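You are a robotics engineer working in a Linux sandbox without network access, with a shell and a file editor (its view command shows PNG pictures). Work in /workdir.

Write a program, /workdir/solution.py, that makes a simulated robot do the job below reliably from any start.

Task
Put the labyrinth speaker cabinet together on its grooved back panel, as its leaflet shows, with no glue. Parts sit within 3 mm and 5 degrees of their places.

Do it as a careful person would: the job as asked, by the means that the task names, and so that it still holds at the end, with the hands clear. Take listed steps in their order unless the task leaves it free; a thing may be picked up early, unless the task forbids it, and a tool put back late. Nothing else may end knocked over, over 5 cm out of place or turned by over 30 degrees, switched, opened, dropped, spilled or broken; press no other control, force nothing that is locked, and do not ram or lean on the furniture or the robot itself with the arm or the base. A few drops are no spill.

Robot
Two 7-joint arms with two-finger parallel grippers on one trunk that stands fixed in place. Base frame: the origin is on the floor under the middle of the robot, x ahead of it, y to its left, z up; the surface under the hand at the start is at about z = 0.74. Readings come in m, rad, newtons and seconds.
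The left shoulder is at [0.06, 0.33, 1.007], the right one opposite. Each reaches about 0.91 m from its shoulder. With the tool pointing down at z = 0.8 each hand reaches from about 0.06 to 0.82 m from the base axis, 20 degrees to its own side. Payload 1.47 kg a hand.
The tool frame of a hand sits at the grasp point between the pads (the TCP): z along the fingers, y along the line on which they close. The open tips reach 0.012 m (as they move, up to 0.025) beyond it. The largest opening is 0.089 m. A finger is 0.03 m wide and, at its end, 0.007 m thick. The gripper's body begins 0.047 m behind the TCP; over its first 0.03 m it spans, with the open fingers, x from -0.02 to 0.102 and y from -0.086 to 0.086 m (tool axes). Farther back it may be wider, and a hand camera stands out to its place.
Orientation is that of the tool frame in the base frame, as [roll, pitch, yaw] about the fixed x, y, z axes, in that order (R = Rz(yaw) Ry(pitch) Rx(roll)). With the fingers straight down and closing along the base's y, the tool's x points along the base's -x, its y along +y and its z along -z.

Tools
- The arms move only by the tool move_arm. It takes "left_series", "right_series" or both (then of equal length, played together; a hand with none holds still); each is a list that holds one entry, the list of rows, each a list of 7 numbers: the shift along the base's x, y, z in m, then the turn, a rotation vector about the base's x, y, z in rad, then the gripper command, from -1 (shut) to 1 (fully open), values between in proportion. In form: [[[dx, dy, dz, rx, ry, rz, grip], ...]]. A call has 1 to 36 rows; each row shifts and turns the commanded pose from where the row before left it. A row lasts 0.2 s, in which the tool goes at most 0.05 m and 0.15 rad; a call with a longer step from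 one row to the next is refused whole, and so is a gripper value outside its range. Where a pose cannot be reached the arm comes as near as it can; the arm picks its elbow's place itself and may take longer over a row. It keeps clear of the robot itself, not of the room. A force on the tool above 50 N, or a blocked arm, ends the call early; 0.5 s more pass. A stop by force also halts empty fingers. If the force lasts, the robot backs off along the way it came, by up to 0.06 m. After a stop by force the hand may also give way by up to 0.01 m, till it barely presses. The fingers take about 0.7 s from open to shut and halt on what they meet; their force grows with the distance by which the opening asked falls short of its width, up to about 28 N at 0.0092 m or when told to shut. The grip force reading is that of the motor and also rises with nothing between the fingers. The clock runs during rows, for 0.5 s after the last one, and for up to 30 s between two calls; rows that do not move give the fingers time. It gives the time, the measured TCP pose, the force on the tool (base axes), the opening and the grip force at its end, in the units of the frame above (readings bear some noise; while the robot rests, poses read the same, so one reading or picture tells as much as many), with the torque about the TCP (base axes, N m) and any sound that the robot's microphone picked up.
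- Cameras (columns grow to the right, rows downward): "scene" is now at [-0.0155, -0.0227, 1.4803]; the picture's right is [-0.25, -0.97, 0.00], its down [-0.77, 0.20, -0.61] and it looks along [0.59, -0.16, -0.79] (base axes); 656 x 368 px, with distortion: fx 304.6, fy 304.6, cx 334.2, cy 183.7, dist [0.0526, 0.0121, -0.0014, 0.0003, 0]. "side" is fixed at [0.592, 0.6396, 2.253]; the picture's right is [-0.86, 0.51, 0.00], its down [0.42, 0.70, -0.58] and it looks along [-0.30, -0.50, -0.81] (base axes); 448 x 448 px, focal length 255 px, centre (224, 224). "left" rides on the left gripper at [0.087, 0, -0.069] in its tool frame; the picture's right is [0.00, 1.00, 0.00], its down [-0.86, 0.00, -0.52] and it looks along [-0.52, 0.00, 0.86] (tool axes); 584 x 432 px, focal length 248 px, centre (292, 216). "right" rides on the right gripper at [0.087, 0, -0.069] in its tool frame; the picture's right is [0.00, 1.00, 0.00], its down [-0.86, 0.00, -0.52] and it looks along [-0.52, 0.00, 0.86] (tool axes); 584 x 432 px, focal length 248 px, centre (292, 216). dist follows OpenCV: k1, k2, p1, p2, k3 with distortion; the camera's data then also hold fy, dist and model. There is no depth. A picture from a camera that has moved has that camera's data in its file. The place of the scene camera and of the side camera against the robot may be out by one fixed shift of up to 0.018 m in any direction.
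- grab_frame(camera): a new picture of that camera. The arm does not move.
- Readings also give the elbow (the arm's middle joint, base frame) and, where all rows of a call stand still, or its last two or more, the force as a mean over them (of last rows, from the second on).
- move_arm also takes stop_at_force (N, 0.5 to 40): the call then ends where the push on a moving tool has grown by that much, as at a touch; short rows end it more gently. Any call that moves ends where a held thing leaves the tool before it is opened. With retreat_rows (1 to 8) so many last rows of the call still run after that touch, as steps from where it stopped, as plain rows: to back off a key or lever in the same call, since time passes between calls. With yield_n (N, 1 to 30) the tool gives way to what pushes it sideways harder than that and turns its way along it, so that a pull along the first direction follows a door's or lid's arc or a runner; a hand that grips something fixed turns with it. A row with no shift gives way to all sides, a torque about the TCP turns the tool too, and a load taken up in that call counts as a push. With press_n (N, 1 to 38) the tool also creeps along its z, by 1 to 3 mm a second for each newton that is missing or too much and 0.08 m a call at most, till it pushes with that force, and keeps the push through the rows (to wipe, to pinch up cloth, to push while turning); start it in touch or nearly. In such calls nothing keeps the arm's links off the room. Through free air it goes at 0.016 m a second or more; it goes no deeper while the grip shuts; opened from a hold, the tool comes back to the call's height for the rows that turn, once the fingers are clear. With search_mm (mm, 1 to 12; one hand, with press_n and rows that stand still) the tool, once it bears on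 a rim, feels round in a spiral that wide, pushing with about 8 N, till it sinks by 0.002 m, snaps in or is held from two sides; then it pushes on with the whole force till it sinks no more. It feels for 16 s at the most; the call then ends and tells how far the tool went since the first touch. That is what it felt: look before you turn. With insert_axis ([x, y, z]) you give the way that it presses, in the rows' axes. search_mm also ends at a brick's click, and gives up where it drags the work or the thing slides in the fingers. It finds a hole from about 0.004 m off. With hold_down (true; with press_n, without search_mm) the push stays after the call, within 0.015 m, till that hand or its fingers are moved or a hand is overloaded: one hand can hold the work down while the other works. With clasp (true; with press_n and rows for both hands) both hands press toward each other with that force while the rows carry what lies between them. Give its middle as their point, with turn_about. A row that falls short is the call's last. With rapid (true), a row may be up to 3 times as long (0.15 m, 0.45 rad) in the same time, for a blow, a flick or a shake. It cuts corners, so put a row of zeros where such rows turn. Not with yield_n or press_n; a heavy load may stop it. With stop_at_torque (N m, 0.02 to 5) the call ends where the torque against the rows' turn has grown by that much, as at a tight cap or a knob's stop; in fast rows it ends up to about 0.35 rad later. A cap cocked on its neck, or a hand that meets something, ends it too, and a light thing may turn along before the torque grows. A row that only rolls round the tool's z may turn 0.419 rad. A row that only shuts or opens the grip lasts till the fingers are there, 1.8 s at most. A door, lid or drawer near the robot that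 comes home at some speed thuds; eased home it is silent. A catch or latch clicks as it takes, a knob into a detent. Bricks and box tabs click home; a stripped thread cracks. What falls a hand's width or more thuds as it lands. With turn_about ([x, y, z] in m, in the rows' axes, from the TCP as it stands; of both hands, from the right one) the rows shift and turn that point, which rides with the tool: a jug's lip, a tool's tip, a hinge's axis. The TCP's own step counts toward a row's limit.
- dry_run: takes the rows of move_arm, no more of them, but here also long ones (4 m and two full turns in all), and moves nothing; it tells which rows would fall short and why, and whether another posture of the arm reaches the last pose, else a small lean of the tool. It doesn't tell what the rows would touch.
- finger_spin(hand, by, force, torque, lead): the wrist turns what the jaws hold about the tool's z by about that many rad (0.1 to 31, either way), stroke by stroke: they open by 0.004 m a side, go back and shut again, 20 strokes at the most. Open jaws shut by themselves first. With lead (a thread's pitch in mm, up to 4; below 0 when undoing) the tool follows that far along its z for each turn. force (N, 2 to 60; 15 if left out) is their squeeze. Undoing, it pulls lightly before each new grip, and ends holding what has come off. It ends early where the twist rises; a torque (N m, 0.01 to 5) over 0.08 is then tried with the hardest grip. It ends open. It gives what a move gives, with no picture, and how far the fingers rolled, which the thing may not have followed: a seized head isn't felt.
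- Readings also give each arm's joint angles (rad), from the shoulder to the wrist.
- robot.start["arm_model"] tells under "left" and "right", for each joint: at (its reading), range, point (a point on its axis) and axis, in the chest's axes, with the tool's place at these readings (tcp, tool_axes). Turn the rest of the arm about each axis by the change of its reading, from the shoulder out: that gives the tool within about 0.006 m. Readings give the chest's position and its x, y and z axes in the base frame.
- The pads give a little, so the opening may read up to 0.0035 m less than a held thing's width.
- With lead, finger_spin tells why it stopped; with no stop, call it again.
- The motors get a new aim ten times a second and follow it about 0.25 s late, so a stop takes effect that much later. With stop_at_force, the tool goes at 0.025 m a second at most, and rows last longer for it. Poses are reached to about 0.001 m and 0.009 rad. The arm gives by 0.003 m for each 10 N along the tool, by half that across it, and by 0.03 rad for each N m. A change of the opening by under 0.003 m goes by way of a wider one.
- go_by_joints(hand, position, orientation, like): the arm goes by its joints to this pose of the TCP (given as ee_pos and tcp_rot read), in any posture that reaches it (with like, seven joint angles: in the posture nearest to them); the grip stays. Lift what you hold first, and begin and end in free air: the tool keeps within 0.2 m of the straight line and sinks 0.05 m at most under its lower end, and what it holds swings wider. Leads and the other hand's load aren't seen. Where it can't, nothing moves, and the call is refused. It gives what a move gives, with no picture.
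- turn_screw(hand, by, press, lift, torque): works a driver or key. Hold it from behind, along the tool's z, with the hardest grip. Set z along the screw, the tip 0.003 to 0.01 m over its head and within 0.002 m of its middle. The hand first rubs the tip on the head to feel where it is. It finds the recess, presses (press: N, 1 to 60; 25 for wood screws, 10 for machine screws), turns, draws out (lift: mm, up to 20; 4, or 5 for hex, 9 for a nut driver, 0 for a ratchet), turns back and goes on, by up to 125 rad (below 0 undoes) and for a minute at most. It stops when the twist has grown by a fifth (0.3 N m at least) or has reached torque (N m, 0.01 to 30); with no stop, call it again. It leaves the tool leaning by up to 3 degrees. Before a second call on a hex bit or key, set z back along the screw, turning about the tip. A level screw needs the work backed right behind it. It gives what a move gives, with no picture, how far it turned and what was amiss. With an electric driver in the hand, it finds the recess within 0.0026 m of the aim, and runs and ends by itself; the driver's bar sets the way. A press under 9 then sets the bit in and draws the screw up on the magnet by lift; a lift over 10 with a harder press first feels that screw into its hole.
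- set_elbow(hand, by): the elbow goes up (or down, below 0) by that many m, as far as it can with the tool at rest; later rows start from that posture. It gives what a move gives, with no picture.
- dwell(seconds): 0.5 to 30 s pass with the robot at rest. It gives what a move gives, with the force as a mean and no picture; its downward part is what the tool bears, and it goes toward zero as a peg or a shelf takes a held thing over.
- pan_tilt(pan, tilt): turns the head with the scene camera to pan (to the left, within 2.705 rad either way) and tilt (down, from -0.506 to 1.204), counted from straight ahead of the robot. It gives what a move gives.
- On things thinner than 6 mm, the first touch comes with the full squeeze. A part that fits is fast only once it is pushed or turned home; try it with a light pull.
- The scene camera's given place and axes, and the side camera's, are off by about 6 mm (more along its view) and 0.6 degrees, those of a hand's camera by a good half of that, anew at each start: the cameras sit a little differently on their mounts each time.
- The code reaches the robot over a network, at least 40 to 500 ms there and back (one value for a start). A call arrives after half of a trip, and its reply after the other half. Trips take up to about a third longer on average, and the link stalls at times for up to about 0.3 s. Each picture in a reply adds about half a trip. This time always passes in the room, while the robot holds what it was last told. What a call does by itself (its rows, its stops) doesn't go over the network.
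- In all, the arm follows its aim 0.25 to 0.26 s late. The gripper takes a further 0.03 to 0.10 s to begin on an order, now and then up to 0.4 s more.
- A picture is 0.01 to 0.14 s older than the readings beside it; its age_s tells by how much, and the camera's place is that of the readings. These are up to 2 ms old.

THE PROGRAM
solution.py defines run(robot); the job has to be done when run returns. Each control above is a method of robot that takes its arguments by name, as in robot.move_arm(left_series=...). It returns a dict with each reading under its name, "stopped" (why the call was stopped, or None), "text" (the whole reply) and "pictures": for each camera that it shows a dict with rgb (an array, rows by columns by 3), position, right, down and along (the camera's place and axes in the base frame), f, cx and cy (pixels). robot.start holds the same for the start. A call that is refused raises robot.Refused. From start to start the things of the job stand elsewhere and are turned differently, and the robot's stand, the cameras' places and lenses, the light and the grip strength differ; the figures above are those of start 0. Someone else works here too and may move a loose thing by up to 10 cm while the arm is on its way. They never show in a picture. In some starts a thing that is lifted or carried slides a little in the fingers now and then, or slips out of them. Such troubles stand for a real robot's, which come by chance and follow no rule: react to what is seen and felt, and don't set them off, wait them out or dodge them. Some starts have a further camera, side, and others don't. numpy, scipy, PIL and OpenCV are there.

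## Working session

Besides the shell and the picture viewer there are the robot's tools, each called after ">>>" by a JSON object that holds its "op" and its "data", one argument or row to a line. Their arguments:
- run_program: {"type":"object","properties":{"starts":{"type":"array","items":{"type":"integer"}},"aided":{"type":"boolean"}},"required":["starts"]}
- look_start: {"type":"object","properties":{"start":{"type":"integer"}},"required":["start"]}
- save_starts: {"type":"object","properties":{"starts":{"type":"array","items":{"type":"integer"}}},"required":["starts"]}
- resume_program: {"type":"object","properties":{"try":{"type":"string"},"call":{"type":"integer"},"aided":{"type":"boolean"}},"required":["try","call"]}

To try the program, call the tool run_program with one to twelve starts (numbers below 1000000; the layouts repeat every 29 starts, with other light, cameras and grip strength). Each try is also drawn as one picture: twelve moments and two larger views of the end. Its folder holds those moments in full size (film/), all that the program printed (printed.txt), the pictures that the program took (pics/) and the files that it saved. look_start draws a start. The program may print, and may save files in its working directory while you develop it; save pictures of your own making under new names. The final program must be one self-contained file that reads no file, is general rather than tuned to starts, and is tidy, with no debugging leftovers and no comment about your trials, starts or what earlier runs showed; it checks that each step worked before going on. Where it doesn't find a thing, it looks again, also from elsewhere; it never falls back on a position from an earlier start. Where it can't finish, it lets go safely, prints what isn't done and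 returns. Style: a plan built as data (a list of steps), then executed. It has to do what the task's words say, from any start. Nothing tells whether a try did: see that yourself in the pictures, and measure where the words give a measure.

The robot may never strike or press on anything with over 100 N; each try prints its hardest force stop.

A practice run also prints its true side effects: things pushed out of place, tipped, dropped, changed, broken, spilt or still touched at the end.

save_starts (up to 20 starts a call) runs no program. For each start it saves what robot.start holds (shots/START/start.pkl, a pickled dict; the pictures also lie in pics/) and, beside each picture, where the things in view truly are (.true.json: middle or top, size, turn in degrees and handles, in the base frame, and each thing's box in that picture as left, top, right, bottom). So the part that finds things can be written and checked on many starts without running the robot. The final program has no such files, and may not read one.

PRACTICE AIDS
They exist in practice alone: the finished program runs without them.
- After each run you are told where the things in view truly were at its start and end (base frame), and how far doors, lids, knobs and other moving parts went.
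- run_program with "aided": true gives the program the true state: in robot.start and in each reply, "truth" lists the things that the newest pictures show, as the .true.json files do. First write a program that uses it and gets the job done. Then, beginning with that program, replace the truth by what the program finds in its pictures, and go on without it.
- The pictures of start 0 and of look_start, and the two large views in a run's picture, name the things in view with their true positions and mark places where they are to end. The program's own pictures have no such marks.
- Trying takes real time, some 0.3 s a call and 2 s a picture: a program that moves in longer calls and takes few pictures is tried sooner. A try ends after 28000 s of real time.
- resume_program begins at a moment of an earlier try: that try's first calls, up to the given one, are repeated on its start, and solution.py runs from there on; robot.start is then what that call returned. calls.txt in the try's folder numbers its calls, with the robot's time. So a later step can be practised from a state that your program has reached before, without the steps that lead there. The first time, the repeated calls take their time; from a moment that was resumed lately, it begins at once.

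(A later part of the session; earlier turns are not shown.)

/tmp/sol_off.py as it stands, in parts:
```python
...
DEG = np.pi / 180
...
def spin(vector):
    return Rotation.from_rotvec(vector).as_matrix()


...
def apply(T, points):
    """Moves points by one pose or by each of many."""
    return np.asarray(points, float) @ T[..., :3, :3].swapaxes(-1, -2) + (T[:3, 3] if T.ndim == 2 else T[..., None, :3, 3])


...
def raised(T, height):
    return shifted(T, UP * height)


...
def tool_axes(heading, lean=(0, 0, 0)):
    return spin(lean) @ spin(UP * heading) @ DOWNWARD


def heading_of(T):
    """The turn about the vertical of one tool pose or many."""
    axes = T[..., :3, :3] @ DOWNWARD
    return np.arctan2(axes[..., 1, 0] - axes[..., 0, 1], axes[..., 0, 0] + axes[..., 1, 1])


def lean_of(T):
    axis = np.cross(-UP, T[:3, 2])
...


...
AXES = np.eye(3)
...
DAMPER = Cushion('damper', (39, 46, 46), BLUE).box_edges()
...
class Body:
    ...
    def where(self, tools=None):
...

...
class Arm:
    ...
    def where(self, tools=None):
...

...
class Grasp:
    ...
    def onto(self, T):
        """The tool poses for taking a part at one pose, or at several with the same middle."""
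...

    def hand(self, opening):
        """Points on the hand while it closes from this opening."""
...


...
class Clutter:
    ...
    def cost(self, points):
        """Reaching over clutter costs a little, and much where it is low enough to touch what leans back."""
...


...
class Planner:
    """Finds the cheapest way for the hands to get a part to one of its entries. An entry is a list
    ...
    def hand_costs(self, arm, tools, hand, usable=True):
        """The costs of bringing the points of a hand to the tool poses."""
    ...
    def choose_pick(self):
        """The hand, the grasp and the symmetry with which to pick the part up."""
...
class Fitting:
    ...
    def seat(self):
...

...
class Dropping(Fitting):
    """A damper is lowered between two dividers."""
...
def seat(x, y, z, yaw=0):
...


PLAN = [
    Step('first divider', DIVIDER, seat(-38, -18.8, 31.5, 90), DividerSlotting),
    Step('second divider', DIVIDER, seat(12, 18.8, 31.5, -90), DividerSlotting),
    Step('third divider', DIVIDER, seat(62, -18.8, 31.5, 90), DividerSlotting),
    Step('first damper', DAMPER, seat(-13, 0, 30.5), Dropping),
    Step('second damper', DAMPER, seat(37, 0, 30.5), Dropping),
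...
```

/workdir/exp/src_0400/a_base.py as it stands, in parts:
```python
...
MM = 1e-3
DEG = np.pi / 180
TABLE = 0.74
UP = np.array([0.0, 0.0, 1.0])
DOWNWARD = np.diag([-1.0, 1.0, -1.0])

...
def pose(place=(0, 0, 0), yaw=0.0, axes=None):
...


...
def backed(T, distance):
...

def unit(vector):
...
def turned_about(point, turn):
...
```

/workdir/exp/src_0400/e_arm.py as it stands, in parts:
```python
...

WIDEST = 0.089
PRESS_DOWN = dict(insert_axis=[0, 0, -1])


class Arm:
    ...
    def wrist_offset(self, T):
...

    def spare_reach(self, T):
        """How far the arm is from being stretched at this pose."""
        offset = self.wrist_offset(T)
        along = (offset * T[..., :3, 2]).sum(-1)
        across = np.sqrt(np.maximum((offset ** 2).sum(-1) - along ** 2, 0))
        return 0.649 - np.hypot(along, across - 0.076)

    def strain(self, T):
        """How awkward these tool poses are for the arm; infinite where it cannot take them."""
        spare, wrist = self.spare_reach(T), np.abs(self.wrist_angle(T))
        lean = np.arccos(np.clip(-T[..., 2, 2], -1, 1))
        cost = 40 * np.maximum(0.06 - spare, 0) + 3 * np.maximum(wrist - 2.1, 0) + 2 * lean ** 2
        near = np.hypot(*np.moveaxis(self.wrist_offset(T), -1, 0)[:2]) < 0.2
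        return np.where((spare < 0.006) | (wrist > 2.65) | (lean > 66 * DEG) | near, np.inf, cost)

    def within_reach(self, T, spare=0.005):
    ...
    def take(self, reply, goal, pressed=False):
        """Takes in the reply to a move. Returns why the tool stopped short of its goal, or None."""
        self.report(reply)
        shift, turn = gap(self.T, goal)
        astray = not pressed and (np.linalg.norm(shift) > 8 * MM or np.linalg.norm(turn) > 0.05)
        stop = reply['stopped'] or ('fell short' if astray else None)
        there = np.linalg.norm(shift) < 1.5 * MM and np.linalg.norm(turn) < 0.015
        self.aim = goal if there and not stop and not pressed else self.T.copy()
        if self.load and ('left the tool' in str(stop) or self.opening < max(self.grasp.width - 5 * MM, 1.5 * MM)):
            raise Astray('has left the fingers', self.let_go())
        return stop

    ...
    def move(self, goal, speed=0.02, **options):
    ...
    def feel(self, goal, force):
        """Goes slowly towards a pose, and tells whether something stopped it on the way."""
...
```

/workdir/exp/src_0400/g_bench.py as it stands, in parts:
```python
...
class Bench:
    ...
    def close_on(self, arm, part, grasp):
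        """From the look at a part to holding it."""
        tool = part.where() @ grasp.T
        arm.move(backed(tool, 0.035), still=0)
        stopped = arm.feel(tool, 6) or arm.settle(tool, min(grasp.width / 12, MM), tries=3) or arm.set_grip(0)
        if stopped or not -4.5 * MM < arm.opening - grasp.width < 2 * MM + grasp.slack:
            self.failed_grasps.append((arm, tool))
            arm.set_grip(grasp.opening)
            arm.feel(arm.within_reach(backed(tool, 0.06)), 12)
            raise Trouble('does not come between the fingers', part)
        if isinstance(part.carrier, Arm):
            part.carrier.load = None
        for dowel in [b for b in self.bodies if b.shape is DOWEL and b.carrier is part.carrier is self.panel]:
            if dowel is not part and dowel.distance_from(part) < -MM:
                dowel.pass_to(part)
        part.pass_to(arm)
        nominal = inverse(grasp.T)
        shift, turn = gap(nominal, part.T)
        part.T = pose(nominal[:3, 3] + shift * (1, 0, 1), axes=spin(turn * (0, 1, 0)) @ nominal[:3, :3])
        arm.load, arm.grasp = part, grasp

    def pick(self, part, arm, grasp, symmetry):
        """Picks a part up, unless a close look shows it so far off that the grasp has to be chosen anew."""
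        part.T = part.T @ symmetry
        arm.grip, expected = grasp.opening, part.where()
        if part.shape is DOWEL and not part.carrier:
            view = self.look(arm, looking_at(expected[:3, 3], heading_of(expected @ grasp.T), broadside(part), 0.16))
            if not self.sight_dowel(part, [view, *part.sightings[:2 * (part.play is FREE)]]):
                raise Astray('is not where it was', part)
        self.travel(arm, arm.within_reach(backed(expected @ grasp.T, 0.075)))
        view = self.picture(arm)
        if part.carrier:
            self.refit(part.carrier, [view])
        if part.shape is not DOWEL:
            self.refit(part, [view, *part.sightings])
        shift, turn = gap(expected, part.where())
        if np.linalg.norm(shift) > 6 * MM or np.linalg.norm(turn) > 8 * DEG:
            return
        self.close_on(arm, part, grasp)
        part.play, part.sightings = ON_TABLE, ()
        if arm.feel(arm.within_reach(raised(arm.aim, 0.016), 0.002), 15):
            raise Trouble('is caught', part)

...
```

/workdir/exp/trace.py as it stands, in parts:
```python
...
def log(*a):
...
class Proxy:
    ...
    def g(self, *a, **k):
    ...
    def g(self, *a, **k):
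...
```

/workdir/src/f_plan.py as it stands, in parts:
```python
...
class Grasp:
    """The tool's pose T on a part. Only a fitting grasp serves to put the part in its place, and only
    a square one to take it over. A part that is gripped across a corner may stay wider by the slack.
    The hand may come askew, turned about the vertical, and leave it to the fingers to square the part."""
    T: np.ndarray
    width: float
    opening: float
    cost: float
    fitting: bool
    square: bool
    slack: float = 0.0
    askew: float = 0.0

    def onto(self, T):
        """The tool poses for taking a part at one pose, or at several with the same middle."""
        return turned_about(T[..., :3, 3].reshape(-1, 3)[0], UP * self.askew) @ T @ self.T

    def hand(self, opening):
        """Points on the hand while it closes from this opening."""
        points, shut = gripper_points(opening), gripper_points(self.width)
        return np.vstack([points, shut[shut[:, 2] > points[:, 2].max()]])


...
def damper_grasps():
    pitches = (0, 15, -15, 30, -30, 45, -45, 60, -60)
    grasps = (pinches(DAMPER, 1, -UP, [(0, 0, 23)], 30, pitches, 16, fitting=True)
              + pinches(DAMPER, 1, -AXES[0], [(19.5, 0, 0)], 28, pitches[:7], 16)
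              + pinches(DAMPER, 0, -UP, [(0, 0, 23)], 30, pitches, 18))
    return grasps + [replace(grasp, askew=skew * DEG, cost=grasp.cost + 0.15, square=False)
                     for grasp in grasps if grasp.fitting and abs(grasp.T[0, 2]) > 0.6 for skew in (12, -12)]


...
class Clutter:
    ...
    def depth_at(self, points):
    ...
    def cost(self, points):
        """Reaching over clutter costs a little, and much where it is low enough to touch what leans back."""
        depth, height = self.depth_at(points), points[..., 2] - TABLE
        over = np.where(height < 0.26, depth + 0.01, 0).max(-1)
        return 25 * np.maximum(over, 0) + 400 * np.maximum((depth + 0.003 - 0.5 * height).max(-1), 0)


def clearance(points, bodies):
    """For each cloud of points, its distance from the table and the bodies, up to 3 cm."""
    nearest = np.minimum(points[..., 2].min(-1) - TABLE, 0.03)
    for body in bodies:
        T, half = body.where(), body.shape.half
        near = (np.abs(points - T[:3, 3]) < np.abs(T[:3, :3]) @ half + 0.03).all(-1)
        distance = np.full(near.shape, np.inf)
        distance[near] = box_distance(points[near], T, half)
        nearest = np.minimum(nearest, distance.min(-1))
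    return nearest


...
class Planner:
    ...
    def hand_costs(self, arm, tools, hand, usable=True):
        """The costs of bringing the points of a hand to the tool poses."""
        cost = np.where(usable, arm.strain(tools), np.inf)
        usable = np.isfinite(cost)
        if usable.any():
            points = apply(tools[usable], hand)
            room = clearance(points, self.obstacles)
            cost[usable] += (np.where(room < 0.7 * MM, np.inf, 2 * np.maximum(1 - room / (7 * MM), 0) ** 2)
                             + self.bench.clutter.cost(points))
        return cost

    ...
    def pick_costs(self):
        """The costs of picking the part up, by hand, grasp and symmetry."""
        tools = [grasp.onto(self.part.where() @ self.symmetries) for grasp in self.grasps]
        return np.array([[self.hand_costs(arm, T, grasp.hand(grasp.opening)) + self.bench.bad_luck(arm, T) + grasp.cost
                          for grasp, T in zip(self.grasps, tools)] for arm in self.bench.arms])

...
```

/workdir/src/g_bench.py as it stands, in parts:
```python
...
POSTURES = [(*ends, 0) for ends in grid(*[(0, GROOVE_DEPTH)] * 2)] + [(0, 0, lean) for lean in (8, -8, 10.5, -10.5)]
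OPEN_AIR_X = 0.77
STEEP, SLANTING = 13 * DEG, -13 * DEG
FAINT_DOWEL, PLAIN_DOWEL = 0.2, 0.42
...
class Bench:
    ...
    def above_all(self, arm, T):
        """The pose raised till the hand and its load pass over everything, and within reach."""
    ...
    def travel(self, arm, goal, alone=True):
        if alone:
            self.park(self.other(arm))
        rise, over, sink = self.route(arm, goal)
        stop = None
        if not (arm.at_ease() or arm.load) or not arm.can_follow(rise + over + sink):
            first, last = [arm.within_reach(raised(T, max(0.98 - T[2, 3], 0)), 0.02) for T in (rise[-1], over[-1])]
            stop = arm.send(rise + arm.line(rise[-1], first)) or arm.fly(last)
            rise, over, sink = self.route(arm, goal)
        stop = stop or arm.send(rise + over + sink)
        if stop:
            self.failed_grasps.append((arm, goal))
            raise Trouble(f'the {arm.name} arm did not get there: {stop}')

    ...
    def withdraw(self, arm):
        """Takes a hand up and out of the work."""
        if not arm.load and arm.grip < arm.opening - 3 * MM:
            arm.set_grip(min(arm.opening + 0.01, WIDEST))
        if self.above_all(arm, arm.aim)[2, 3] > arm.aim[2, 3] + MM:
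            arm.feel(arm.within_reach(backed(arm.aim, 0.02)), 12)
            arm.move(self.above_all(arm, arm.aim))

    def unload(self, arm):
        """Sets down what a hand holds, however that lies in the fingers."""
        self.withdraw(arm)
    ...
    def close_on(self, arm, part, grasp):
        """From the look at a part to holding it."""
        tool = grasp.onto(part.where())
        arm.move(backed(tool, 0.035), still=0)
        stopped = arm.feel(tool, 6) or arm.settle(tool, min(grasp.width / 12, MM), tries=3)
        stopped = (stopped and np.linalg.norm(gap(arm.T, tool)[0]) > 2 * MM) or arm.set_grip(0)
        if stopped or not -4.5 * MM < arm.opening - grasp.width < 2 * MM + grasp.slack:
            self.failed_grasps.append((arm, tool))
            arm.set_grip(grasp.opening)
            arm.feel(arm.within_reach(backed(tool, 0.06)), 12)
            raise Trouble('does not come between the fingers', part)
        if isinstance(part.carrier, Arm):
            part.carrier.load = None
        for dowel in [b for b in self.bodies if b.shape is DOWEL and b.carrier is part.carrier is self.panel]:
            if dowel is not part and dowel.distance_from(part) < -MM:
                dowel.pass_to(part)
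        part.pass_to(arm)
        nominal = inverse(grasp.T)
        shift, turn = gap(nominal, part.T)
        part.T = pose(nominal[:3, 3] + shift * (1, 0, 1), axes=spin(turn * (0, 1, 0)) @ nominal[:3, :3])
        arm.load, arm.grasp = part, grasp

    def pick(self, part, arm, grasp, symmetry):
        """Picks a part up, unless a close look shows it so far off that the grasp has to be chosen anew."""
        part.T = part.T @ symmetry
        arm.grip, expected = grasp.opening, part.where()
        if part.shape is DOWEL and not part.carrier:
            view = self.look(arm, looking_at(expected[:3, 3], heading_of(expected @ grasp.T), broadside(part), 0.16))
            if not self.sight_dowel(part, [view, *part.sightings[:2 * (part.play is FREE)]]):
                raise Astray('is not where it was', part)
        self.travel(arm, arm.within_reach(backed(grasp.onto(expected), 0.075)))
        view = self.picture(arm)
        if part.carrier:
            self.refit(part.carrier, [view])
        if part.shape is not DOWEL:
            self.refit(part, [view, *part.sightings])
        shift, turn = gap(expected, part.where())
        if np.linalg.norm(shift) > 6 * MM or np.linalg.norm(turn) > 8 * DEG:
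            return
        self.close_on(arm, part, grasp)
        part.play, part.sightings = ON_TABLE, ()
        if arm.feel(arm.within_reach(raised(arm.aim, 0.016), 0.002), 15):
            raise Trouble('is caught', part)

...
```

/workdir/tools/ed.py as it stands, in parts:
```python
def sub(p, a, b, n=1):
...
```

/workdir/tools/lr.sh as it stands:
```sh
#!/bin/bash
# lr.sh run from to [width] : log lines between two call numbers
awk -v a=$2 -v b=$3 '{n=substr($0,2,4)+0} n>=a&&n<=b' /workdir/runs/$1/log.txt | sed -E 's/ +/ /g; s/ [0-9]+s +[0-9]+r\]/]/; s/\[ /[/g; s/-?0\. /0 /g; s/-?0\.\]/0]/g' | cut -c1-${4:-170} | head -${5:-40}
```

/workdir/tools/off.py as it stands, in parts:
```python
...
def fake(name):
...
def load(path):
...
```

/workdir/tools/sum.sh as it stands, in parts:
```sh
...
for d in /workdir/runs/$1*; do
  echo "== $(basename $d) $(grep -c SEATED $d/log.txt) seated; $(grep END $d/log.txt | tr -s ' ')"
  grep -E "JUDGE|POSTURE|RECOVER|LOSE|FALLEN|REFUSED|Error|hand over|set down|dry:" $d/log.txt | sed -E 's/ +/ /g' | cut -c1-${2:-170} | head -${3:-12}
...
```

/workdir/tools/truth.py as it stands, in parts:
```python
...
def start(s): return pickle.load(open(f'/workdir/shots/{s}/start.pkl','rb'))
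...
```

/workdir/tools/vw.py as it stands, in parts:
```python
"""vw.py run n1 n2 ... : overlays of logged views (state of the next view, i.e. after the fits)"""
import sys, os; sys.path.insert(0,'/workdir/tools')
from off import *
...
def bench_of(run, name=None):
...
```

```bash
cd /workdir; cat > exp/pk.py <<'E'
"""pk.py : chosen damper picks for one run of each layout"""
import sys; sys.path.insert(0,'/workdir/tools')
from vw import *
import re
best={}
for d in sorted(glob.glob('/workdir/runs/0[12]*')+glob.glob('/workdir/runs/03*')):
    st=sorted(glob.glob(d+'/state_*_3.pkl'))
    if st and os.path.exists(d+'/log.txt'):
        n=int(d.split('start')[-1]); best[n%29]=(os.path.basename(d),os.path.basename(st[0]))
want=[int(a) for a in sys.argv[1:]] or sorted(best)
for lay in want:
    run,st=best[lay]; b=bench_of(run,st)
    for p in [x for x in b.bodies if x.shape is DAMPER and not x.carrier]:
        if p.T[0,3]<0.74 and len(sys.argv)<2: continue
        step=PLAN[3]; f=Dropping(b,p,step); t=time.time()
        pl=Planner(b,p,[[f.seat()]])
        try: arm,g,s=pl.choose_pick()
        except Trouble as e: print(lay,run,e); continue
        T=g.onto(p.where()@s) if hasattr(g,'onto') else p.where()@s@g.T; i=pl.grasps.index(g)
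        pts=apply(T,g.hand(g.opening))[None]
        print(lay,run,(p.T[:2,3]*1e3).round(),arm.name,'lean',round(np.linalg.norm(lean_of(T))/DEG),'head',round(heading_of(T)/DEG),'w',round(g.width*1e3),'fit',g.fitting,'slack',round(g.slack*1e3),'askew',round(getattr(g,'askew',0)/DEG),'clut',b.clutter.cost(pts).round(2),'hand',pl.hand_costs(arm,T[None],g.hand(g.opening)).round(2),'val',round(pl.value[arm][i],1),f'{time.time()-t:.1f}s')
E
python exp/pk.py
```

```text
2 021_start31 [750. -64.] right lean 15 head -150 w 46 fit True slack 0 askew 0 clut [0.49] hand [1.11] val 7.3 4.8s
5 021_start34 [789.  20.] right lean 30 head -146 w 39 fit False slack 0 askew 0 clut [0.] hand [1.75] val 7.7 5.2s
8 028_start37 [743. 100.] left lean 15 head 94 w 46 fit True slack 0 askew 0 clut [0.61] hand [2.06] val 7.2 5.1s
11 025_start40 [763.  23.] left lean 30 head 161 w 46 fit True slack 0 askew 0 clut [0.] hand [0.55] val 7.7 4.6s
13 028_start42 [775. 162.] left lean 15 head 176 w 46 fit True slack 0 askew 0 clut [0.] hand [0.41] val 7.2 4.3s
16 028_start45 [758. -17.] right lean 30 head -170 w 46 fit True slack 0 askew 0 clut [0.] hand [0.55] val 7.6 3.9s
16 028_start45 [747. 101.] left lean 15 head 171 w 46 fit True slack 0 askew 0 clut [0.37] hand [0.51] val 7.2 4.5s
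17 035_start75 [ 763. -302.] right lean 0 head -156 w 46 fit True slack 0 askew 0 clut [0.61] hand [2.17] val 0.1 0.1s
17 035_start75 [837. 343.] left lean 30 head 162 w 39 fit False slack 0 askew 0 clut [0.] hand [0.69] val 7.7 5.5s
18 030_start47 [ 752. -417.] right lean 0 head -83 w 46 fit True slack 0 askew 0 clut [0.] hand [1.3] val 0.1 0.2s
21 035_start79 [ 899. -256.] right lean 45 head -175 w 46 fit True slack 0 askew 0 clut [0.61] hand [3.04] val 8.3 4.0s
24 031_start53 [763. -56.] right lean 30 head -129 w 46 fit True slack 0 askew 0 clut [0.01] hand [0.56] val 7.7 5.0s
25 035_start54 [860. 233.] left lean 30 head 158 w 39 fit False slack 0 askew 0 clut [0.] hand [1.77] val 7.6 4.7s
27 035_start56 [894. 173.] left lean 60 head 136 w 39 fit False slack 0 askew 0 clut [0.] hand [4.59] val 7.7 4.2s
```

```bash
cd /workdir; cp -r src exp/src_0500; python - <<'E'
import sys; sys.path.insert(0,'tools')
from ed import *
sub('src/f_plan.py','''a square one to take it over. A part that is gripped across a corner may stay wider by the slack.
    The hand may come askew, turned about the vertical, and leave it to the fingers to square the part."""''','''a square one to take it over. A part that is gripped across a corner may stay wider by the slack."""''')
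sub('src/f_plan.py','''    askew: float = 0.0

    def onto(self, T):
        """The tool poses for taking a part at one pose, or at several with the same middle."""
        return turned_about(T[..., :3, 3].reshape(-1, 3)[0], UP * self.askew) @ T @ self.T
''','')
sub('src/f_plan.py','''    return grasps + [replace(grasp, askew=skew * DEG, cost=grasp.cost + 0.15, square=False)
                     for grasp in grasps if grasp.fitting and abs(grasp.T[0, 2]) > 0.6 for skew in (12, -12)]''',
'''    slanting = [grasp for grasp in grasps if 30 * DEG < np.linalg.norm(lean_of(grasp.T)) + DEG < 50 * DEG]
    return grasps + [Grasp(pose(yaw=skew * DEG) @ grasp.T, grasp.width, grasp.opening + 5 * MM, grasp.cost + 1, False, False, 9 * MM)
                     for grasp in slanting for skew in (14, -14) if abs(grasp.T[2, 1]) < 0.1]''')
sub('src/f_plan.py',"tools = [grasp.onto(self.part.where() @ self.symmetries) for grasp in self.grasps]","tools = [self.part.where() @ self.symmetries @ grasp.T for grasp in self.grasps]")
sub('src/g_bench.py',"tool = grasp.onto(part.where())","tool = part.where() @ grasp.T")
sub('src/g_bench.py',"backed(grasp.onto(expected), 0.075)","backed(expected @ grasp.T, 0.075)")
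sub('src/f_plan.py','''        """Reaching over clutter costs a little, and much where it is low enough to touch what leans back."""
        depth, height = self.depth_at(points), points[..., 2] - TABLE
        over = np.where(height < 0.26, depth + 0.01, 0).max(-1)
        return 25 * np.maximum(over, 0) + 400 * np.maximum((depth + 0.003 - 0.5 * height).max(-1), 0)''',
'''        """Reaching over clutter costs a little, and much where it is low enough to touch it.
        What stands at the back of the table is tall, and may lean back."""
        depth, height = self.depth_at(points), points[..., 2] - TABLE
        over = np.where(height < 0.26, depth + 0.01, 0).max(-1)
        tall = np.minimum(self.depth_at(points - AXES[0] * 0.3 * height[..., None]), depth)
        into = np.where((points[..., 0] > OPEN_AIR_X) & (height < 0.26), tall, depth - 0.5 * height).max(-1)
        return 25 * np.maximum(over, 0) + 400 * np.maximum(into + 0.003, 0)''')
sub('src/f_plan.py',"            points = apply(tools[usable], hand)\n","            points = np.concatenate([apply(tools[usable], hand), arm.forearm(tools[usable])], axis=1)\n")
sub('src/e_arm.py','''    def spare_reach(self, T):''','''    def forearm(self, T):
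        """Points under the wrist's bending joint and the end of the forearm, for each of many tool poses."""
        offset, z = self.wrist_offset(T), T[:, :3, 2]
        axis = unit(np.cross(offset, z))
        joint = offset - WRIST_OFFSET * np.cross(z, axis)
        middles = np.stack([joint * along + axis * aside for along in (1, 0.92, 0.84) for aside in (-0.06, 0, 0.06)], axis=1)
        return self.shoulder + middles - UP * 0.055

    def spare_reach(self, T):''')
sub('src/e_arm.py',"across - 0.076)","across - WRIST_OFFSET)")
sub('src/e_arm.py',"WIDEST = 0.089\n","WIDEST = 0.089\nWRIST_OFFSET = 0.076\n")
sub('src/e_arm.py',"near = np.hypot(*np.moveaxis(self.wrist_offset(T), -1, 0)[:2]) < 0.2","near = self.wrist_offset(T)[..., 0] < 0.19")
sub('src/g_bench.py',"OPEN_AIR_X = 0.77\n","")
sub('src/a_base.py',"TABLE = 0.74\n","TABLE = 0.74\nOPEN_AIR_X = 0.77\n")
E
python exp/pk.py
```

```text
2 021_start31 [750. -64.] right lean 15 head -150 w 46 fit True slack 0 askew 0 clut [0.49] hand [1.11] val 7.3 5.6s
5 021_start34 [789.  20.] right lean 30 head -146 w 39 fit False slack 0 askew 0 clut [0.] hand [1.75] val 7.7 5.7s
8 028_start37 [743. 100.] left lean 15 head 94 w 46 fit True slack 0 askew 0 clut [0.61] hand [2.06] val 7.2 6.1s
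11 025_start40 [763.  23.] left lean 30 head 161 w 46 fit True slack 0 askew 0 clut [0.] hand [0.55] val 7.7 5.9s
13 028_start42 [775. 162.] left lean 15 head 176 w 46 fit True slack 0 askew 0 clut [0.] hand [0.41] val 7.2 6.0s
16 028_start45 [758. -17.] right lean 30 head -170 w 46 fit True slack 0 askew 0 clut [0.] hand [0.55] val 7.6 5.7s
16 028_start45 [747. 101.] left lean 15 head 171 w 46 fit True slack 0 askew 0 clut [0.37] hand [0.51] val 7.2 5.6s
17 035_start75 [ 763. -302.] right lean 0 head -156 w 46 fit True slack 0 askew 0 clut [0.61] hand [2.17] val 0.1 0.2s
17 035_start75 [837. 343.] left lean 30 head 162 w 39 fit False slack 0 askew 0 clut [0.] hand [0.69] val 7.7 6.6s
18 030_start47 [ 752. -417.] right lean 0 head -83 w 46 fit True slack 0 askew 0 clut [0.] hand [1.3] val 0.1 0.2s
21 035_start79 [ 899. -256.] right lean 45 head -161 w 46 fit False slack 9 askew 0 clut [3.48] hand [6.69] val 9.2 5.9s
24 031_start53 [763. -56.] right lean 30 head -129 w 46 fit True slack 0 askew 0 clut [0.01] hand [0.56] val 7.7 6.7s
25 035_start54 [860. 233.] left lean 30 head 158 w 39 fit False slack 0 askew 0 clut [0.] hand [1.77] val 7.6 6.3s
27 035_start56 [894. 173.] left lean 60 head 136 w 39 fit False slack 0 askew 0 clut [0.] hand [4.59] val 7.7 5.5s
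```

```bash
cd /workdir; cat > solution.py <<'E'
import numpy as np, cv2, pickle
def run(robot):
    s = robot.start
    print({k: np.round(s[k], 3).tolist() for k in s if 'joint' in k or 'elbow' in k or 'ee_pos' in k}, s['text'][:600])
    r = robot.pan_tilt(pan=0.45, tilt=0.8)
    cv2.imwrite('a.png', cv2.resize(robot.grab_frame(camera='scene')['pictures']['scene']['rgb'][..., ::-1], None, fx=2, fy=2))
    cv2.imwrite('b.png', cv2.resize(robot.grab_frame(camera='right')['pictures']['right']['rgb'][..., ::-1], None, fx=2, fy=2))
    # look at the left forearm from the side with the right hand's camera
    from scipy.spatial.transform import Rotation as R
    z = np.array([0.35, 0.8, -0.48]); z /= np.linalg.norm(z); y = np.cross(z, [0, 0, 1.]); y /= np.linalg.norm(y); x = np.cross(y, z)
    z2 = np.array([0.3, 0.93, -0.05]); z2 /= np.linalg.norm(z2); y = np.cross(z2, [0, 0, 1.]); y /= np.linalg.norm(y); x = np.cross(y, z2)
    try:
        r = robot.go_by_joints(hand='right', position=[0.55, -0.08, 0.93], orientation=R.from_matrix(np.stack([x, y, z2], 1)).as_euler('xyz').tolist())
        cv2.imwrite('c.png', cv2.resize(robot.grab_frame(camera='right')['pictures']['right']['rgb'][..., ::-1], None, fx=2, fy=2))
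    except Exception as e: print(e)
E
grep -n "" runs/035_start56/calls.txt | sed -n 178,183p
```

```text
178:178 318.6 s grab_frame
179:179 319.9 s move_arm
180:180 322.9 s move_arm
181:181 324.2 s move_arm
182:182 328.3 s move_arm
183:183 330.3 s move_arm
```

>>> {"op": "resume_program", "data": {
  "try": "035_start56",
  "call": 180
}}

```text
start 56: the program ran to its end; ended at 329 s after 5 calls; force stops 0; side effects: lb side0 is still touched; picture: runs/036_start56/film.png
truly, at the start (base frame, m): grooved back panel middle [0.535, -0.13, 0.747], turned -15.0 degrees; long wall middle [0.642, 0.294, 0.778], turned -67.0 degrees; long wall middle [0.606, 0.278, 0.778], turned -67.0 degrees; short wall middle [0.569, 0.262, 0.778], turned -67.0 degrees; short wall middle [0.532, 0.246, 0.778], turned -67.0 degrees; walnut divider middle [0.495, 0.23, 0.778], turned -67.0 degrees; walnut divider middle [0.459, 0.215, 0.778], turned -67.0 degrees; walnut divider middle [0.422, 0.199, 0.778], turned -67.0 degrees; foam damper middle [0.895, 0.173, 0.763], turned -135.0 degrees; foam damper middle [0.452, 0.092, 0.763], turned -111.0 degrees; short dowel middle [0.732, -0.139, 0.764], turned -94.0 degrees; short dowel middle [0.729, -0.175, 0.764], turned -94.0 degrees; short dowel middle [0.727, -0.211, 0.764], turned -94.0 degrees; short dowel middle [0.724, -0.247, 0.764], turned -94.0 degrees; bamboo baffle middle [0.539, -0.333, 0.774], turned -113.0 degrees; panel rack middle [0.532, 0.246, 0.75], turned -67.0 degrees
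truly, at the end (base frame, m): grooved back panel middle [0.533, -0.131, 0.747], turned -15.0 degrees; long wall middle [0.646, 0.293, 0.778], turned -67.0 degrees; long wall middle [0.605, 0.278, 0.778], turned -66.0 degrees; short wall middle [0.568, 0.263, 0.778], turned -66.0 degrees; short wall middle [0.531, 0.248, 0.778], turned -66.0 degrees; walnut divider middle [0.588, -0.165, 0.779], turned -105.0 degrees; walnut divider middle [0.549, -0.116, 0.779], turned -105.0 degrees; walnut divider middle [0.49, -0.141, 0.779], turned -105.0 degrees; foam damper middle [0.895, 0.173, 0.763], turned -135.0 degrees; foam damper middle [0.521, -0.125, 0.778], turned -14.0 degrees; short dowel middle [0.732, -0.139, 0.764], turned -94.0 degrees; short dowel middle [0.729, -0.175, 0.764], turned -94.0 degrees; short dowel middle [0.727, -0.211, 0.764], turned -94.0 degrees; short dowel middle [0.724, -0.247, 0.764], turned -94.0 degrees; bamboo baffle middle [0.539, -0.333, 0.774], turned -113.0 degrees; red wire reel middle [0.94, 0.34, 0.768], turned -90.0 degrees
{'left_ee_pos': [0.89, 0.186, 0.778], 'left_joint angles': [-0.283, 1.525, 0.949, 0.852, 0.087, 0.304, -1.34], 'left_elbow': [0.355, 0.371, 0.992], 'right_ee_pos': [0.498, -0.6, 1.032], 'right_joint angles': [-0.527, 0.117, -0.023, 1.714, -0.003, 1.307, -1.075], 'right_elbow': [0.135, -0.375, 1.292], "left joints allow a turn about the tool's z of": [2.094, -4.712]} time_s: 322.9
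left_ee_pos: [0.8903, 0.1862, 0.7781]
left_tcp_rot: [-3.124, -1.058, -0.794]
left_contact_force: [0.4, -2.6, 2.1]
left_torque: [0.21, 0.1, 0.08]
left_gripper_width: 0.0566
left_gripper_force: 0.1
left_joint angles: [-0.283, 1.525, 0.949, 0.852, 0.087, 0.304, -1.34]
left_elbow: [0.3547, 0.3707, 0.9917]
right_ee_pos: [0.4975, -0.5998, 1.0325]
right_tcp_rot: [3.134, 0.004, 0.525]
right_contact_force: [-0.1, -0.6, -0.1]
right_torque: [0.0, 0.01, -0.01]
right_gripper_width: 0.0891
right_gripper_force: 0.1
right_joint angles: [-0.527, 0.117, -0.023, 1.714, -0.003, 1.307, -1.075]
right_
```

```bash
cd /workdir; ls runs/036_start56; python - <<'E'
import sys; sys.path.insert(0,'tools')
from off import *
np.set_printoptions(precision=3)
m=pickle.load(open(sorted(glob.glob('shots/*/start.pkl'))[0],'rb'))['arm_model']['left']
def fk(q):
    P=np.array(m['point']+[m['tcp']]); A=np.array(m['axis'])
    for i in range(7):
        R=spin(A[i]*(q[i]-m['at'][i])); P[i+1:]=(P[i+1:]-P[i])@R.T+P[i]; A[i+1:]=A[i+1:]@R.T
    return P+(0,0,1.007),A
P,A=fk([-0.283, 1.525, 0.949, 0.852, 0.087, 0.304, -1.34]); print(P,A)
a=fake('left'); T=pose([0.8903, 0.1862, 0.7781],axes=Rotation.from_euler('xyz',[-3.124, -1.058, -0.794]).as_matrix())
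print(a.forearm(T[None]))
E
```

```text
a.png
b.png
c.png
calls.txt
film
film.png
pics
printed.txt
solution.py
[[0.06  0.33  1.007]
 [0.06  0.33  1.007]
 [0.341 0.412 1.02 ]
 [0.354 0.371 0.99 ]
 [0.679 0.291 0.883]
 [0.679 0.291 0.883]
 [0.797 0.278 0.851]
 [0.89  0.187 0.777]] [[ 0.     0.    -1.   ]
 [-0.279  0.96   0.   ]
 [-0.959 -0.279 -0.046]
 [-0.127  0.57  -0.812]
 [-0.822  0.398  0.408]
 [-0.175  0.505 -0.845]
 [-0.622  0.609  0.492]]
[[[0.686 0.26  0.876]
  [0.678 0.292 0.825]
  [0.67  0.324 0.775]
  [0.637 0.263 0.886]
  [0.628 0.295 0.836]
  [0.62  0.327 0.785]
  [0.587 0.266 0.896]
  [0.579 0.298 0.846]
  [0.571 0.33  0.796]]]
```

View /workdir/runs/036_start56/c.png

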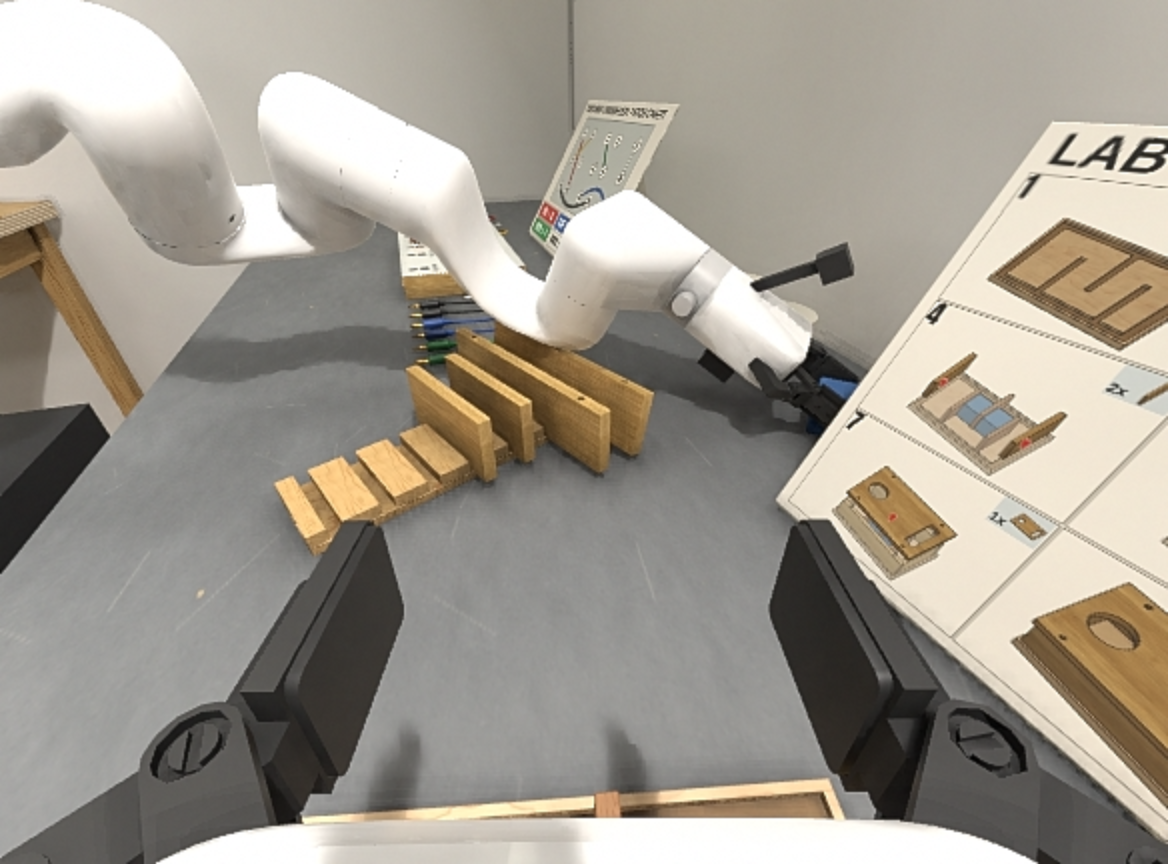

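```bash
cd /workdir; python - <<'E'
import sys; sys.path.insert(0,'tools')
from ed import *
sub('src/e_arm.py','''        """Points under the wrist's bending joint and the end of the forearm, for each of many tool poses."""''','''        """For each of many tool poses, the middles of balls that cover the end of the forearm."""''')
sub('src/e_arm.py','''        middles = np.stack([joint * along + axis * aside for along in (1, 0.92, 0.84) for aside in (-0.06, 0, 0.06)], axis=1)
        return self.shoulder + middles - UP * 0.055
''','''        return self.shoulder + np.stack([joint * along + axis * aside for along, aside in
                                         ((1, -0.03), (1, 0.045), (0.92, 0.04), (0.84, 0.02))], axis=1)
''')
sub('src/e_arm.py',"WRIST_OFFSET = 0.076\n","WRIST_OFFSET, FOREARM_RADIUS = 0.076, 0.06\n")
sub('src/f_plan.py','''            points = np.concatenate([apply(tools[usable], hand), arm.forearm(tools[usable])], axis=1)
            room = clearance(points, self.obstacles)
''','''            points = apply(tools[usable], hand)
            room = np.minimum(clearance(points, self.obstacles),
                              clearance(arm.forearm(tools[usable]), self.obstacles, FOREARM_RADIUS))
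''')
sub('src/f_plan.py','''def clearance(points, bodies):
    """For each cloud of points, its distance from the table and the bodies, up to 3 cm."""
    nearest = np.minimum(points[..., 2].min(-1) - TABLE, 0.03)''','''def clearance(points, bodies, radius=0.0):
    """For each cloud of points or balls, its distance from the table and the bodies, up to 3 cm."""
    far = radius + 0.03
    nearest = np.minimum(points[..., 2].min(-1) - TABLE, far)''')
sub('src/f_plan.py',"@ half + 0.03).all(-1)","@ half + far).all(-1)")
sub('src/f_plan.py','''        nearest = np.minimum(nearest, distance.min(-1))
    return nearest
''','''        nearest = np.minimum(nearest, distance.min(-1))
    return nearest - radius
''')
E
python exp/pk.py 17 21 25 27
cat > exp/cl.py <<'E'
import sys; sys.path.insert(0,'/workdir/tools')
from vw import *
b=bench_of('035_start79','state_0174_4.pkl'); p=[x for x in b.bodies if x.shape is DAMPER and not x.carrier][0]
pl=Planner(b,p,[[Dropping(b,p,PLAN[4]).seat()]]); c=pl.pick_costs()
for j in np.argsort(c.ravel())[:40:2]:
    a,i,k=np.unravel_index(j,c.shape); g=pl.grasps[i]; T=p.where()@pl.symmetries[k]@g.T; pts=apply(T,g.hand(g.opening))[None]
    print(round(c[a,i,k],2),'lean',round(np.linalg.norm(lean_of(T))/DEG),'head',round(heading_of(T)/DEG),'w',round(g.width*1e3),'slack',g.slack,'clut',b.clutter.cost(pts).round(2),'strain',b.arms[a].strain(T).round(2))
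d=b.clutter.depth; im=np.clip(128+d*3000,0,255).astype(np.uint8)[::-1,::-1]; cv2.imwrite('view/m0.png',cv2.resize(im,None,fx=4,fy=4,interpolation=0))
E
python exp/cl.py
```

```text
17 035_start75 [ 763. -302.] right lean 0 head -156 w 46 fit True slack 0 askew 0 clut [0.61] hand [2.17] val 0.1 0.1s
17 035_start75 [837. 343.] left lean 30 head 162 w 39 fit False slack 0 askew 0 clut [0.] hand [0.69] val 7.7 3.7s
21 035_start79 [ 649. -151.] right lean 0 head -171 w 46 fit True slack 0 askew 0 clut [0.] hand [0.] val 0.1 0.2s
21 035_start79 [ 899. -256.] right lean 45 head -161 w 46 fit False slack 9 askew 0 clut [3.48] hand [6.69] val 9.2 3.4s
25 035_start54 [860. 233.] left lean 30 head 158 w 39 fit False slack 0 askew 0 clut [0.] hand [1.77] val 7.6 3.9s
25 035_start54 [ 723. -358.] right lean 0 head 161 w 46 fit True slack 0 askew 0 clut [0.] hand [0.] val 0.1 0.2s
27 035_start56 [894. 173.] left lean 45 head 150 w 39 fit False slack 9 askew 0 clut [0.01] hand [2.97] val 8.3 3.8s
27 035_start56 [452.  92.] left lean 0 head 69 w 46 fit True slack 0 askew 0 clut [0.] hand [0.] val 0.1 0.3s
8.44 lean 45 head -161 w 46 slack 0.009000000000000001 clut [3.48] strain 2.38
9.82 lean 45 head -161 w 46 slack 0.009000000000000001 clut [5.51] strain 2.56
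10.72 lean 45 head -175 w 46 slack 0.0 clut [7.54] strain 2.43
11.35 lean 45 head -175 w 46 slack 0.0 clut [7.54] strain 2.24
17.95 lean 45 head 171 w 46 slack 0.009000000000000001 clut [13.63] strain 2.57
inf lean 45 head 81 w 39 slack 0.009000000000000001 clut [36.36] strain inf
inf lean 45 head -99 w 39 slack 0.009000000000000001 clut [10.54] strain inf
inf lean 135 head 109 w 39 slack 0.009000000000000001 clut [16.25] strain inf
inf lean 135 head -71 w 39 slack 0.009000000000000001 clut [39.] strain inf
inf lean 45 head 109 w 39 slack 0.009000000000000001 clut [32.37] strain inf
inf lean 45 head -71 w 39 slack 0.009000000000000001 clut [16.25] strain inf
inf lean 135 head 81 w 39 slack 0.009000000000000001 clut [17.1] strain inf
inf lean 135 head -99 w 39 slack 0.009000000000000001 clut [42.28] strain inf
inf lean 45 head -99 w 39 slack 0.009000000000000001 clut [38.46] strain inf
inf lean 45 head 81 w 39 slack 0.009000000000000001 clut [10.54] strain inf
inf lean 135 head -71 w 39 slack 0.009000000000000001 clut [16.25] strain inf
inf lean 135 head 109 w 39 slack 0.009000000000000001 clut [39.] strain inf
inf lean 45 head -71 w 39 slack 0.009000000000000001 clut [32.37] strain inf
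inf lean 45 head 109 w 39 slack 0.009000000000000001 clut [16.25] strain inf
inf lean 135 head -99 w 39 slack 0.009000000000000001 clut [17.1] strain inf
```

```bash
cd /workdir; python - <<'E'
import sys; sys.path.insert(0,'tools')
from ed import *
sub('src/e_arm.py',"((1, -0.03), (1, 0.045), (0.92, 0.04), (0.84, 0.02))","((1, -0.03), (1, 0.06), (0.93, 0.055), (0.84, 0.02))")
sub('src/e_arm.py',"0.076, 0.06\n","0.076, 0.05\n")
sub('src/g_bench.py','''        """Takes a hand up and out of the work."""''','''        """Takes a hand up and out of the work. If the arm cannot simply rise, it stands the hand upright."""''')
sub('src/g_bench.py','''            arm.feel(arm.within_reach(backed(arm.aim, 0.02)), 12)
            arm.move(self.above_all(arm, arm.aim))
''','''            arm.feel(arm.within_reach(backed(arm.aim, 0.02)), 12)
            if arm.move(self.above_all(arm, arm.aim)):
                upright = pose(arm.aim[:3, 3] + AXES[0] * 0.03, axes=tool_axes(heading_of(arm.aim)))
                arm.feel(self.above_all(arm, raised(upright, 0.05)), 12)
''')
E
python exp/pk.py 21 27; python exp/cl.py | head -8; echo /workdir/runs/035_start79/state_0250_4.pkl > exp/resume.txt; cat > exp/stop.py <<'E'

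PLAN[:] = PLAN[:5]
E
./build.sh exp/trace.py exp/stop.py
```

```text
21 035_start79 [ 649. -151.] right lean 0 head -171 w 46 fit True slack 0 askew 0 clut [0.] hand [0.] val 0.1 0.3s
21 035_start79 [ 899. -256.] right lean 45 head -161 w 46 fit False slack 9 askew 0 clut [3.48] hand [6.69] val 9.2 3.6s
27 035_start56 [894. 173.] left lean 45 head 150 w 39 fit False slack 9 askew 0 clut [0.01] hand [2.97] val 8.3 3.6s
27 035_start56 [452.  92.] left lean 0 head 69 w 46 fit True slack 0 askew 0 clut [0.] hand [0.] val 0.1 0.3s
8.44 lean 45 head -161 w 46 slack 0.009000000000000001 clut [3.48] strain 2.38
9.82 lean 45 head -161 w 46 slack 0.009000000000000001 clut [5.51] strain 2.56
10.72 lean 45 head -175 w 46 slack 0.0 clut [7.54] strain 2.43
11.35 lean 45 head -175 w 46 slack 0.0 clut [7.54] strain 2.24
12.4 lean 60 head -175 w 46 slack 0.0 clut [7.54] strain 3.03
17.95 lean 45 head 171 w 46 slack 0.009000000000000001 clut [13.63] strain 2.57
inf lean 45 head 81 w 39 slack 0.009000000000000001 clut [36.36] strain inf
inf lean 45 head -99 w 39 slack 0.009000000000000001 clut [10.54] strain inf
2451 solution.py
```

>>> {"op": "resume_program", "data": {
  "try": "035_start79",
  "call": 250
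}}

```text
start 79: the program ran to its end; ended at 597 s after 40 calls; force stops 0; side effects: none; picture: runs/037_start79/film.png
truly, at the start (base frame, m): grooved back panel middle [0.456, 0.026, 0.747], turned 107.0 degrees; long wall middle [0.743, 0.225, 0.778], turned -93.0 degrees; long wall middle [0.703, 0.227, 0.778], turned -93.0 degrees; short wall middle [0.663, 0.228, 0.778], turned -93.0 degrees; short wall middle [0.623, 0.23, 0.778], turned -93.0 degrees; walnut divider middle [0.583, 0.232, 0.778], turned -93.0 degrees; walnut divider middle [0.543, 0.234, 0.778], turned -93.0 degrees; walnut divider middle [0.504, 0.236, 0.778], turned -93.0 degrees; foam damper middle [0.649, -0.151, 0.763], turned -171.0 degrees; foam damper middle [0.898, -0.256, 0.763], turned 6.0 degrees; short dowel middle [0.722, -0.21, 0.764], turned -89.0 degrees; short dowel middle [0.723, -0.246, 0.764], turned -89.0 degrees; short dowel middle [0.723, -0.282, 0.764], turned -89.0 degrees; short dowel middle [0.724, -0.318, 0.764], turned -89.0 degrees; bamboo baffle middle [0.536, -0.356, 0.774], turned -112.0 degrees; panel rest middle [0.538, -0.351, 0.754], turned -112.0 degrees
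truly, at the end (base frame, m): grooved back panel middle [0.457, 0.02, 0.747], turned 107.0 degrees; long wall middle [0.743, 0.225, 0.778], turned -93.0 degrees; long wall middle [0.703, 0.227, 0.778], turned -93.0 degrees; short wall middle [0.663, 0.229, 0.778], turned -93.0 degrees; short wall middle [0.623, 0.23, 0.778], turned -93.0 degrees; walnut divider middle [0.458, 0.085, 0.779], turned -163.0 degrees; walnut divider middle [0.436, 0.026, 0.779], turned -163.0 degrees; walnut divider middle [0.488, -0.011, 0.779], turned 17.0 degrees; foam damper middle [0.461, 0.006, 0.778], turned 107.0 degrees; foam damper middle [0.448, 0.055, 0.778], turned -73.0 degrees; bamboo baffle middle [0.536, -0.356, 0.774], turned -112.0 degrees; black banana plug middle [0.53, 0.605, 0.746], turned -90.0 degrees; blue banana plug middle [0.53, 0.565, 0.746], turned -90.0 degrees; black banana plug middle [0.53, 0.645, 0.746], turned -90.0 degrees; blue banana plug middle [0.53, 0.525, 0.746], turned -90.0 degrees; blue terminal pack middle [0.48, -0.705, 0.75], turned -3.0 degrees
second damper: the right arm did not get there: fell short
second damper: the right arm did not get there: fell short
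The cabinet is assembled.
```

```bash
cd /workdir; tools/lr.sh 037_start79 250 262 180 20; cat exp/drop.py exp/drop.json
```

```text
[250] STEP second damper
[250] pick damper left at [388.6 239.9 763. ] [0 0 0] grasp [0 0 14.6] [180 0 0] spare 0.384 wrist 0.37
[251] move_arm right {} [339.9 240.5 800.9] [-179.6 -60.3 -0.3] F [1.3 -0.3 -0.3] op 55.9 ['right hand out of reach, approached as far as the arm can: row 1 (row '] 
[251] RECOVER Trouble the right arm did not get there: fell short
[252] move_arm right {'stop_at_force': 12} [339.9 240.5 800.9] [-179.6 -60.3 -0.3] F [0.3 -0.5 -0.5] op 55.9 ['right hand out of reach, approached as far as the arm can: row 1 (row
[253] move_arm right {} [339.9 240.5 800.9] [-179.6 -60.3 -0.3] F [-0.3 -0.9 0.5] op 55.9 ['right hand out of reach, approached as far as the arm can: row 1 (row '] 
[254] STEP second damper
[254] pick damper left at [388.6 239.9 763. ] [0 0 0] grasp [0 0 14.6] [180 0 0] spare 0.384 wrist 0.37
[255] move_arm right {} [339.9 240.5 800.9] [-179.6 -60.3 -0.3] F [-0.5 -1. -0.3] op 55.9 ['right hand out of reach, approached as far as the arm can: row 1 (row '] 
[255] RECOVER Trouble the right arm did not get there: fell short
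[256] move_arm right {'stop_at_force': 12} [339.9 240.5 800.9] [-179.6 -60.3 -0.3] F [-0.1 0.1 -0.4] op 55.9 ['right hand out of reach, approached as far as the arm can: row 1 (row
[257] move_arm right {} [340 240.5 800.9] [-179.6 -60.3 -0.3] F [-0.6 -0.7 -0.7] op 55.9 ['right hand out of reach, approached as far as the arm can: row 1 (row '] 
[259] STEP second damper
[259] pick damper left at [388.6 239.9 763. ] [0 0 0] grasp [0 0 14.6] [180 0 0] spare 0.384 wrist 0.37
[261] go_by_joints right {} [500.7 -599.3 1029.5] [-179.9 0.1 30 ] F [-0.6 -1.2 0.4] op 55.9 [] [-1. 0.1 0.5 1.7 -0.1 1.3 -1. ]


# ================= injected drops (development only)
import zlib
DROP = dict(due=None, seen=set(), rng=None, skip=set(), chance=json.load(open('/workdir/exp/drop.json')))
MOST_SETBACKS = DROP['chance'].get('setbacks', 5)


def _arm_drop(self, r, arm, part, grasp):
    step = STATE.get('step')
    if step not in DROP['seen']:
        DROP['seen'].add(step)
        if DROP['rng'].random() < DROP['chance'][part.shape.name]:
            DROP['due'] = DROP['rng'].uniform(*DROP['chance']['delay']); DROP['rows'] = 0; DROP['part'] = part
            log(f'  (drop due after {DROP["due"]:.1f}s of carrying)')
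wrap_method(Bench, 'close_on', after=_arm_drop)


class Dropper:
    def __init__(self, robot):
        self._r = robot; self.start = robot.start; self.Refused = robot.Refused
        DROP['rng'] = np.random.default_rng(zlib.crc32(robot.start['pictures']['left']['rgb'].tobytes()) + DROP['chance'].get('seed', 0))

    def __getattr__(self, name):
        return getattr(self._r, name)

    def move_arm(self, **k):
        hand = 'left' if 'left_series' in k else 'right'; key = hand + '_series'; rows = k[key][0]
        arm = STATE['bench'].arms[hand == 'right']
        if DROP['due'] is None or arm.load is not DROP['part'] or 'press_n' in k or rows[0][6] > -0.99:
            if DROP['due'] is not None and not DROP['part'].in_hand(): DROP['due'] = None
            return self._r.move_arm(**k)
        n = int(DROP['due'] / 0.2) + 3 - DROP['rows']
        DROP['rows'] += len(rows)
        if n >= min(len(rows), 33):
            return self._r.move_arm(**k)
        DROP['due'] = None; n = max(n, 0)
        g = min(2 * (arm.grasp.width + 0.008) / WIDEST - 1, 1)
        out = rows[:n] + [r[:6] + [g] for r in (rows[n:] + [[0.0] * 7] * 2)[:2]]
        self._r.move_arm(**{key: [out]})
        STATE['calls'] += 1
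        r = self._r.move_arm(**{key: [[[0.0] * 6 + [-1.0]] * 4]})
        r['stopped'] = 'the held thing left the tool'
        STATE['bench'].report(r)
        log('  DROPPED', arm.load.shape.name, fmt(arm.load.where()), 'in panel', (inverse(STATE['bench'].panel.T) @ arm.load.where())[:3, 3] * 1e3)
        return r


_carry_out2 = carry_out
def carry_out(bench, step):
    STATE['step'] = step
    return _carry_out2(bench, step)

_undone = undone
def undone(bench):
    return [s for s in _undone(bench) if s not in DROP['skip']]

_assemble = assemble
def assemble(bench):
    import copy
    while True:
        try:
            return _assemble(bench)
        except Trouble as t:
            step = (undone(bench) or [None])[0]
            log('GIVEUP', step and step.name, t)
            pickle.dump(dump_state(bench), open(f'giveup_{STATE["calls"]:04d}_{PLAN.index(step) if step else 14}.pkl', 'wb'))
            if step is None or step.shape in (LONG_WALL, BAFFLE) or len(DROP['skip']) > 2 or bench.panel not in bench.bodies: raise
            DROP['skip'].add(step); bench.missing = []
            if step.shape is DOWEL: DROP['skip'].add(PLAN[-1])
            bench.clear_hands()
            if t.body in bench.bodies and t.body.shape is step.shape:
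                t.body.pass_to(None); t.body.shape = copy.copy(t.body.shape); t.body.sightings = ()

_run2 = run
def run(robot):
    _run2(Dropper(robot))
{"divider":0.25,"damper":0.4,"short wall":0.35,"long wall":0.45,"dowel":0.85,"baffle":0.8,"delay":[0.6,6.5],"setbacks":8}
```

```bash
cd /workdir; python - <<'E'
import sys; sys.path.insert(0,'tools')
from ed import *
sub('src/g_bench.py','''        """Takes a hand up and out of the work. If the arm cannot simply rise, it stands the hand upright."""''','''        """Takes a hand up and out of the work."""''')
sub('src/g_bench.py','''            if arm.move(self.above_all(arm, arm.aim)):
                upright = pose(arm.aim[:3, 3] + AXES[0] * 0.03, axes=tool_axes(heading_of(arm.aim)))
                arm.feel(self.above_all(arm, raised(upright, 0.05)), 12)
''','''            arm.move(self.above_all(arm, arm.aim))
''')
sub('src/g_bench.py','''        if stop:
            self.failed_grasps.append((arm, goal))
''','''        if stop == FELL_SHORT and np.linalg.norm(lean_of(arm.aim)) > 25 * DEG:
            upright = pose(arm.aim[:3, 3] + UP * 0.05, axes=tool_axes(heading_of(arm.aim)))
            arm.feel(self.above_all(arm, upright), 12)
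        if stop:
            self.failed_grasps.append((arm, goal))
''')
sub('src/e_arm.py',"('fell short' if astray else None)","(FELL_SHORT if astray else None)")
sub('src/e_arm.py',"PRESS_DOWN =","FELL_SHORT = 'fell short'\nPRESS_DOWN =")
E
./build.sh exp/trace.py exp/stop.py
```

```text
2453 solution.py
```

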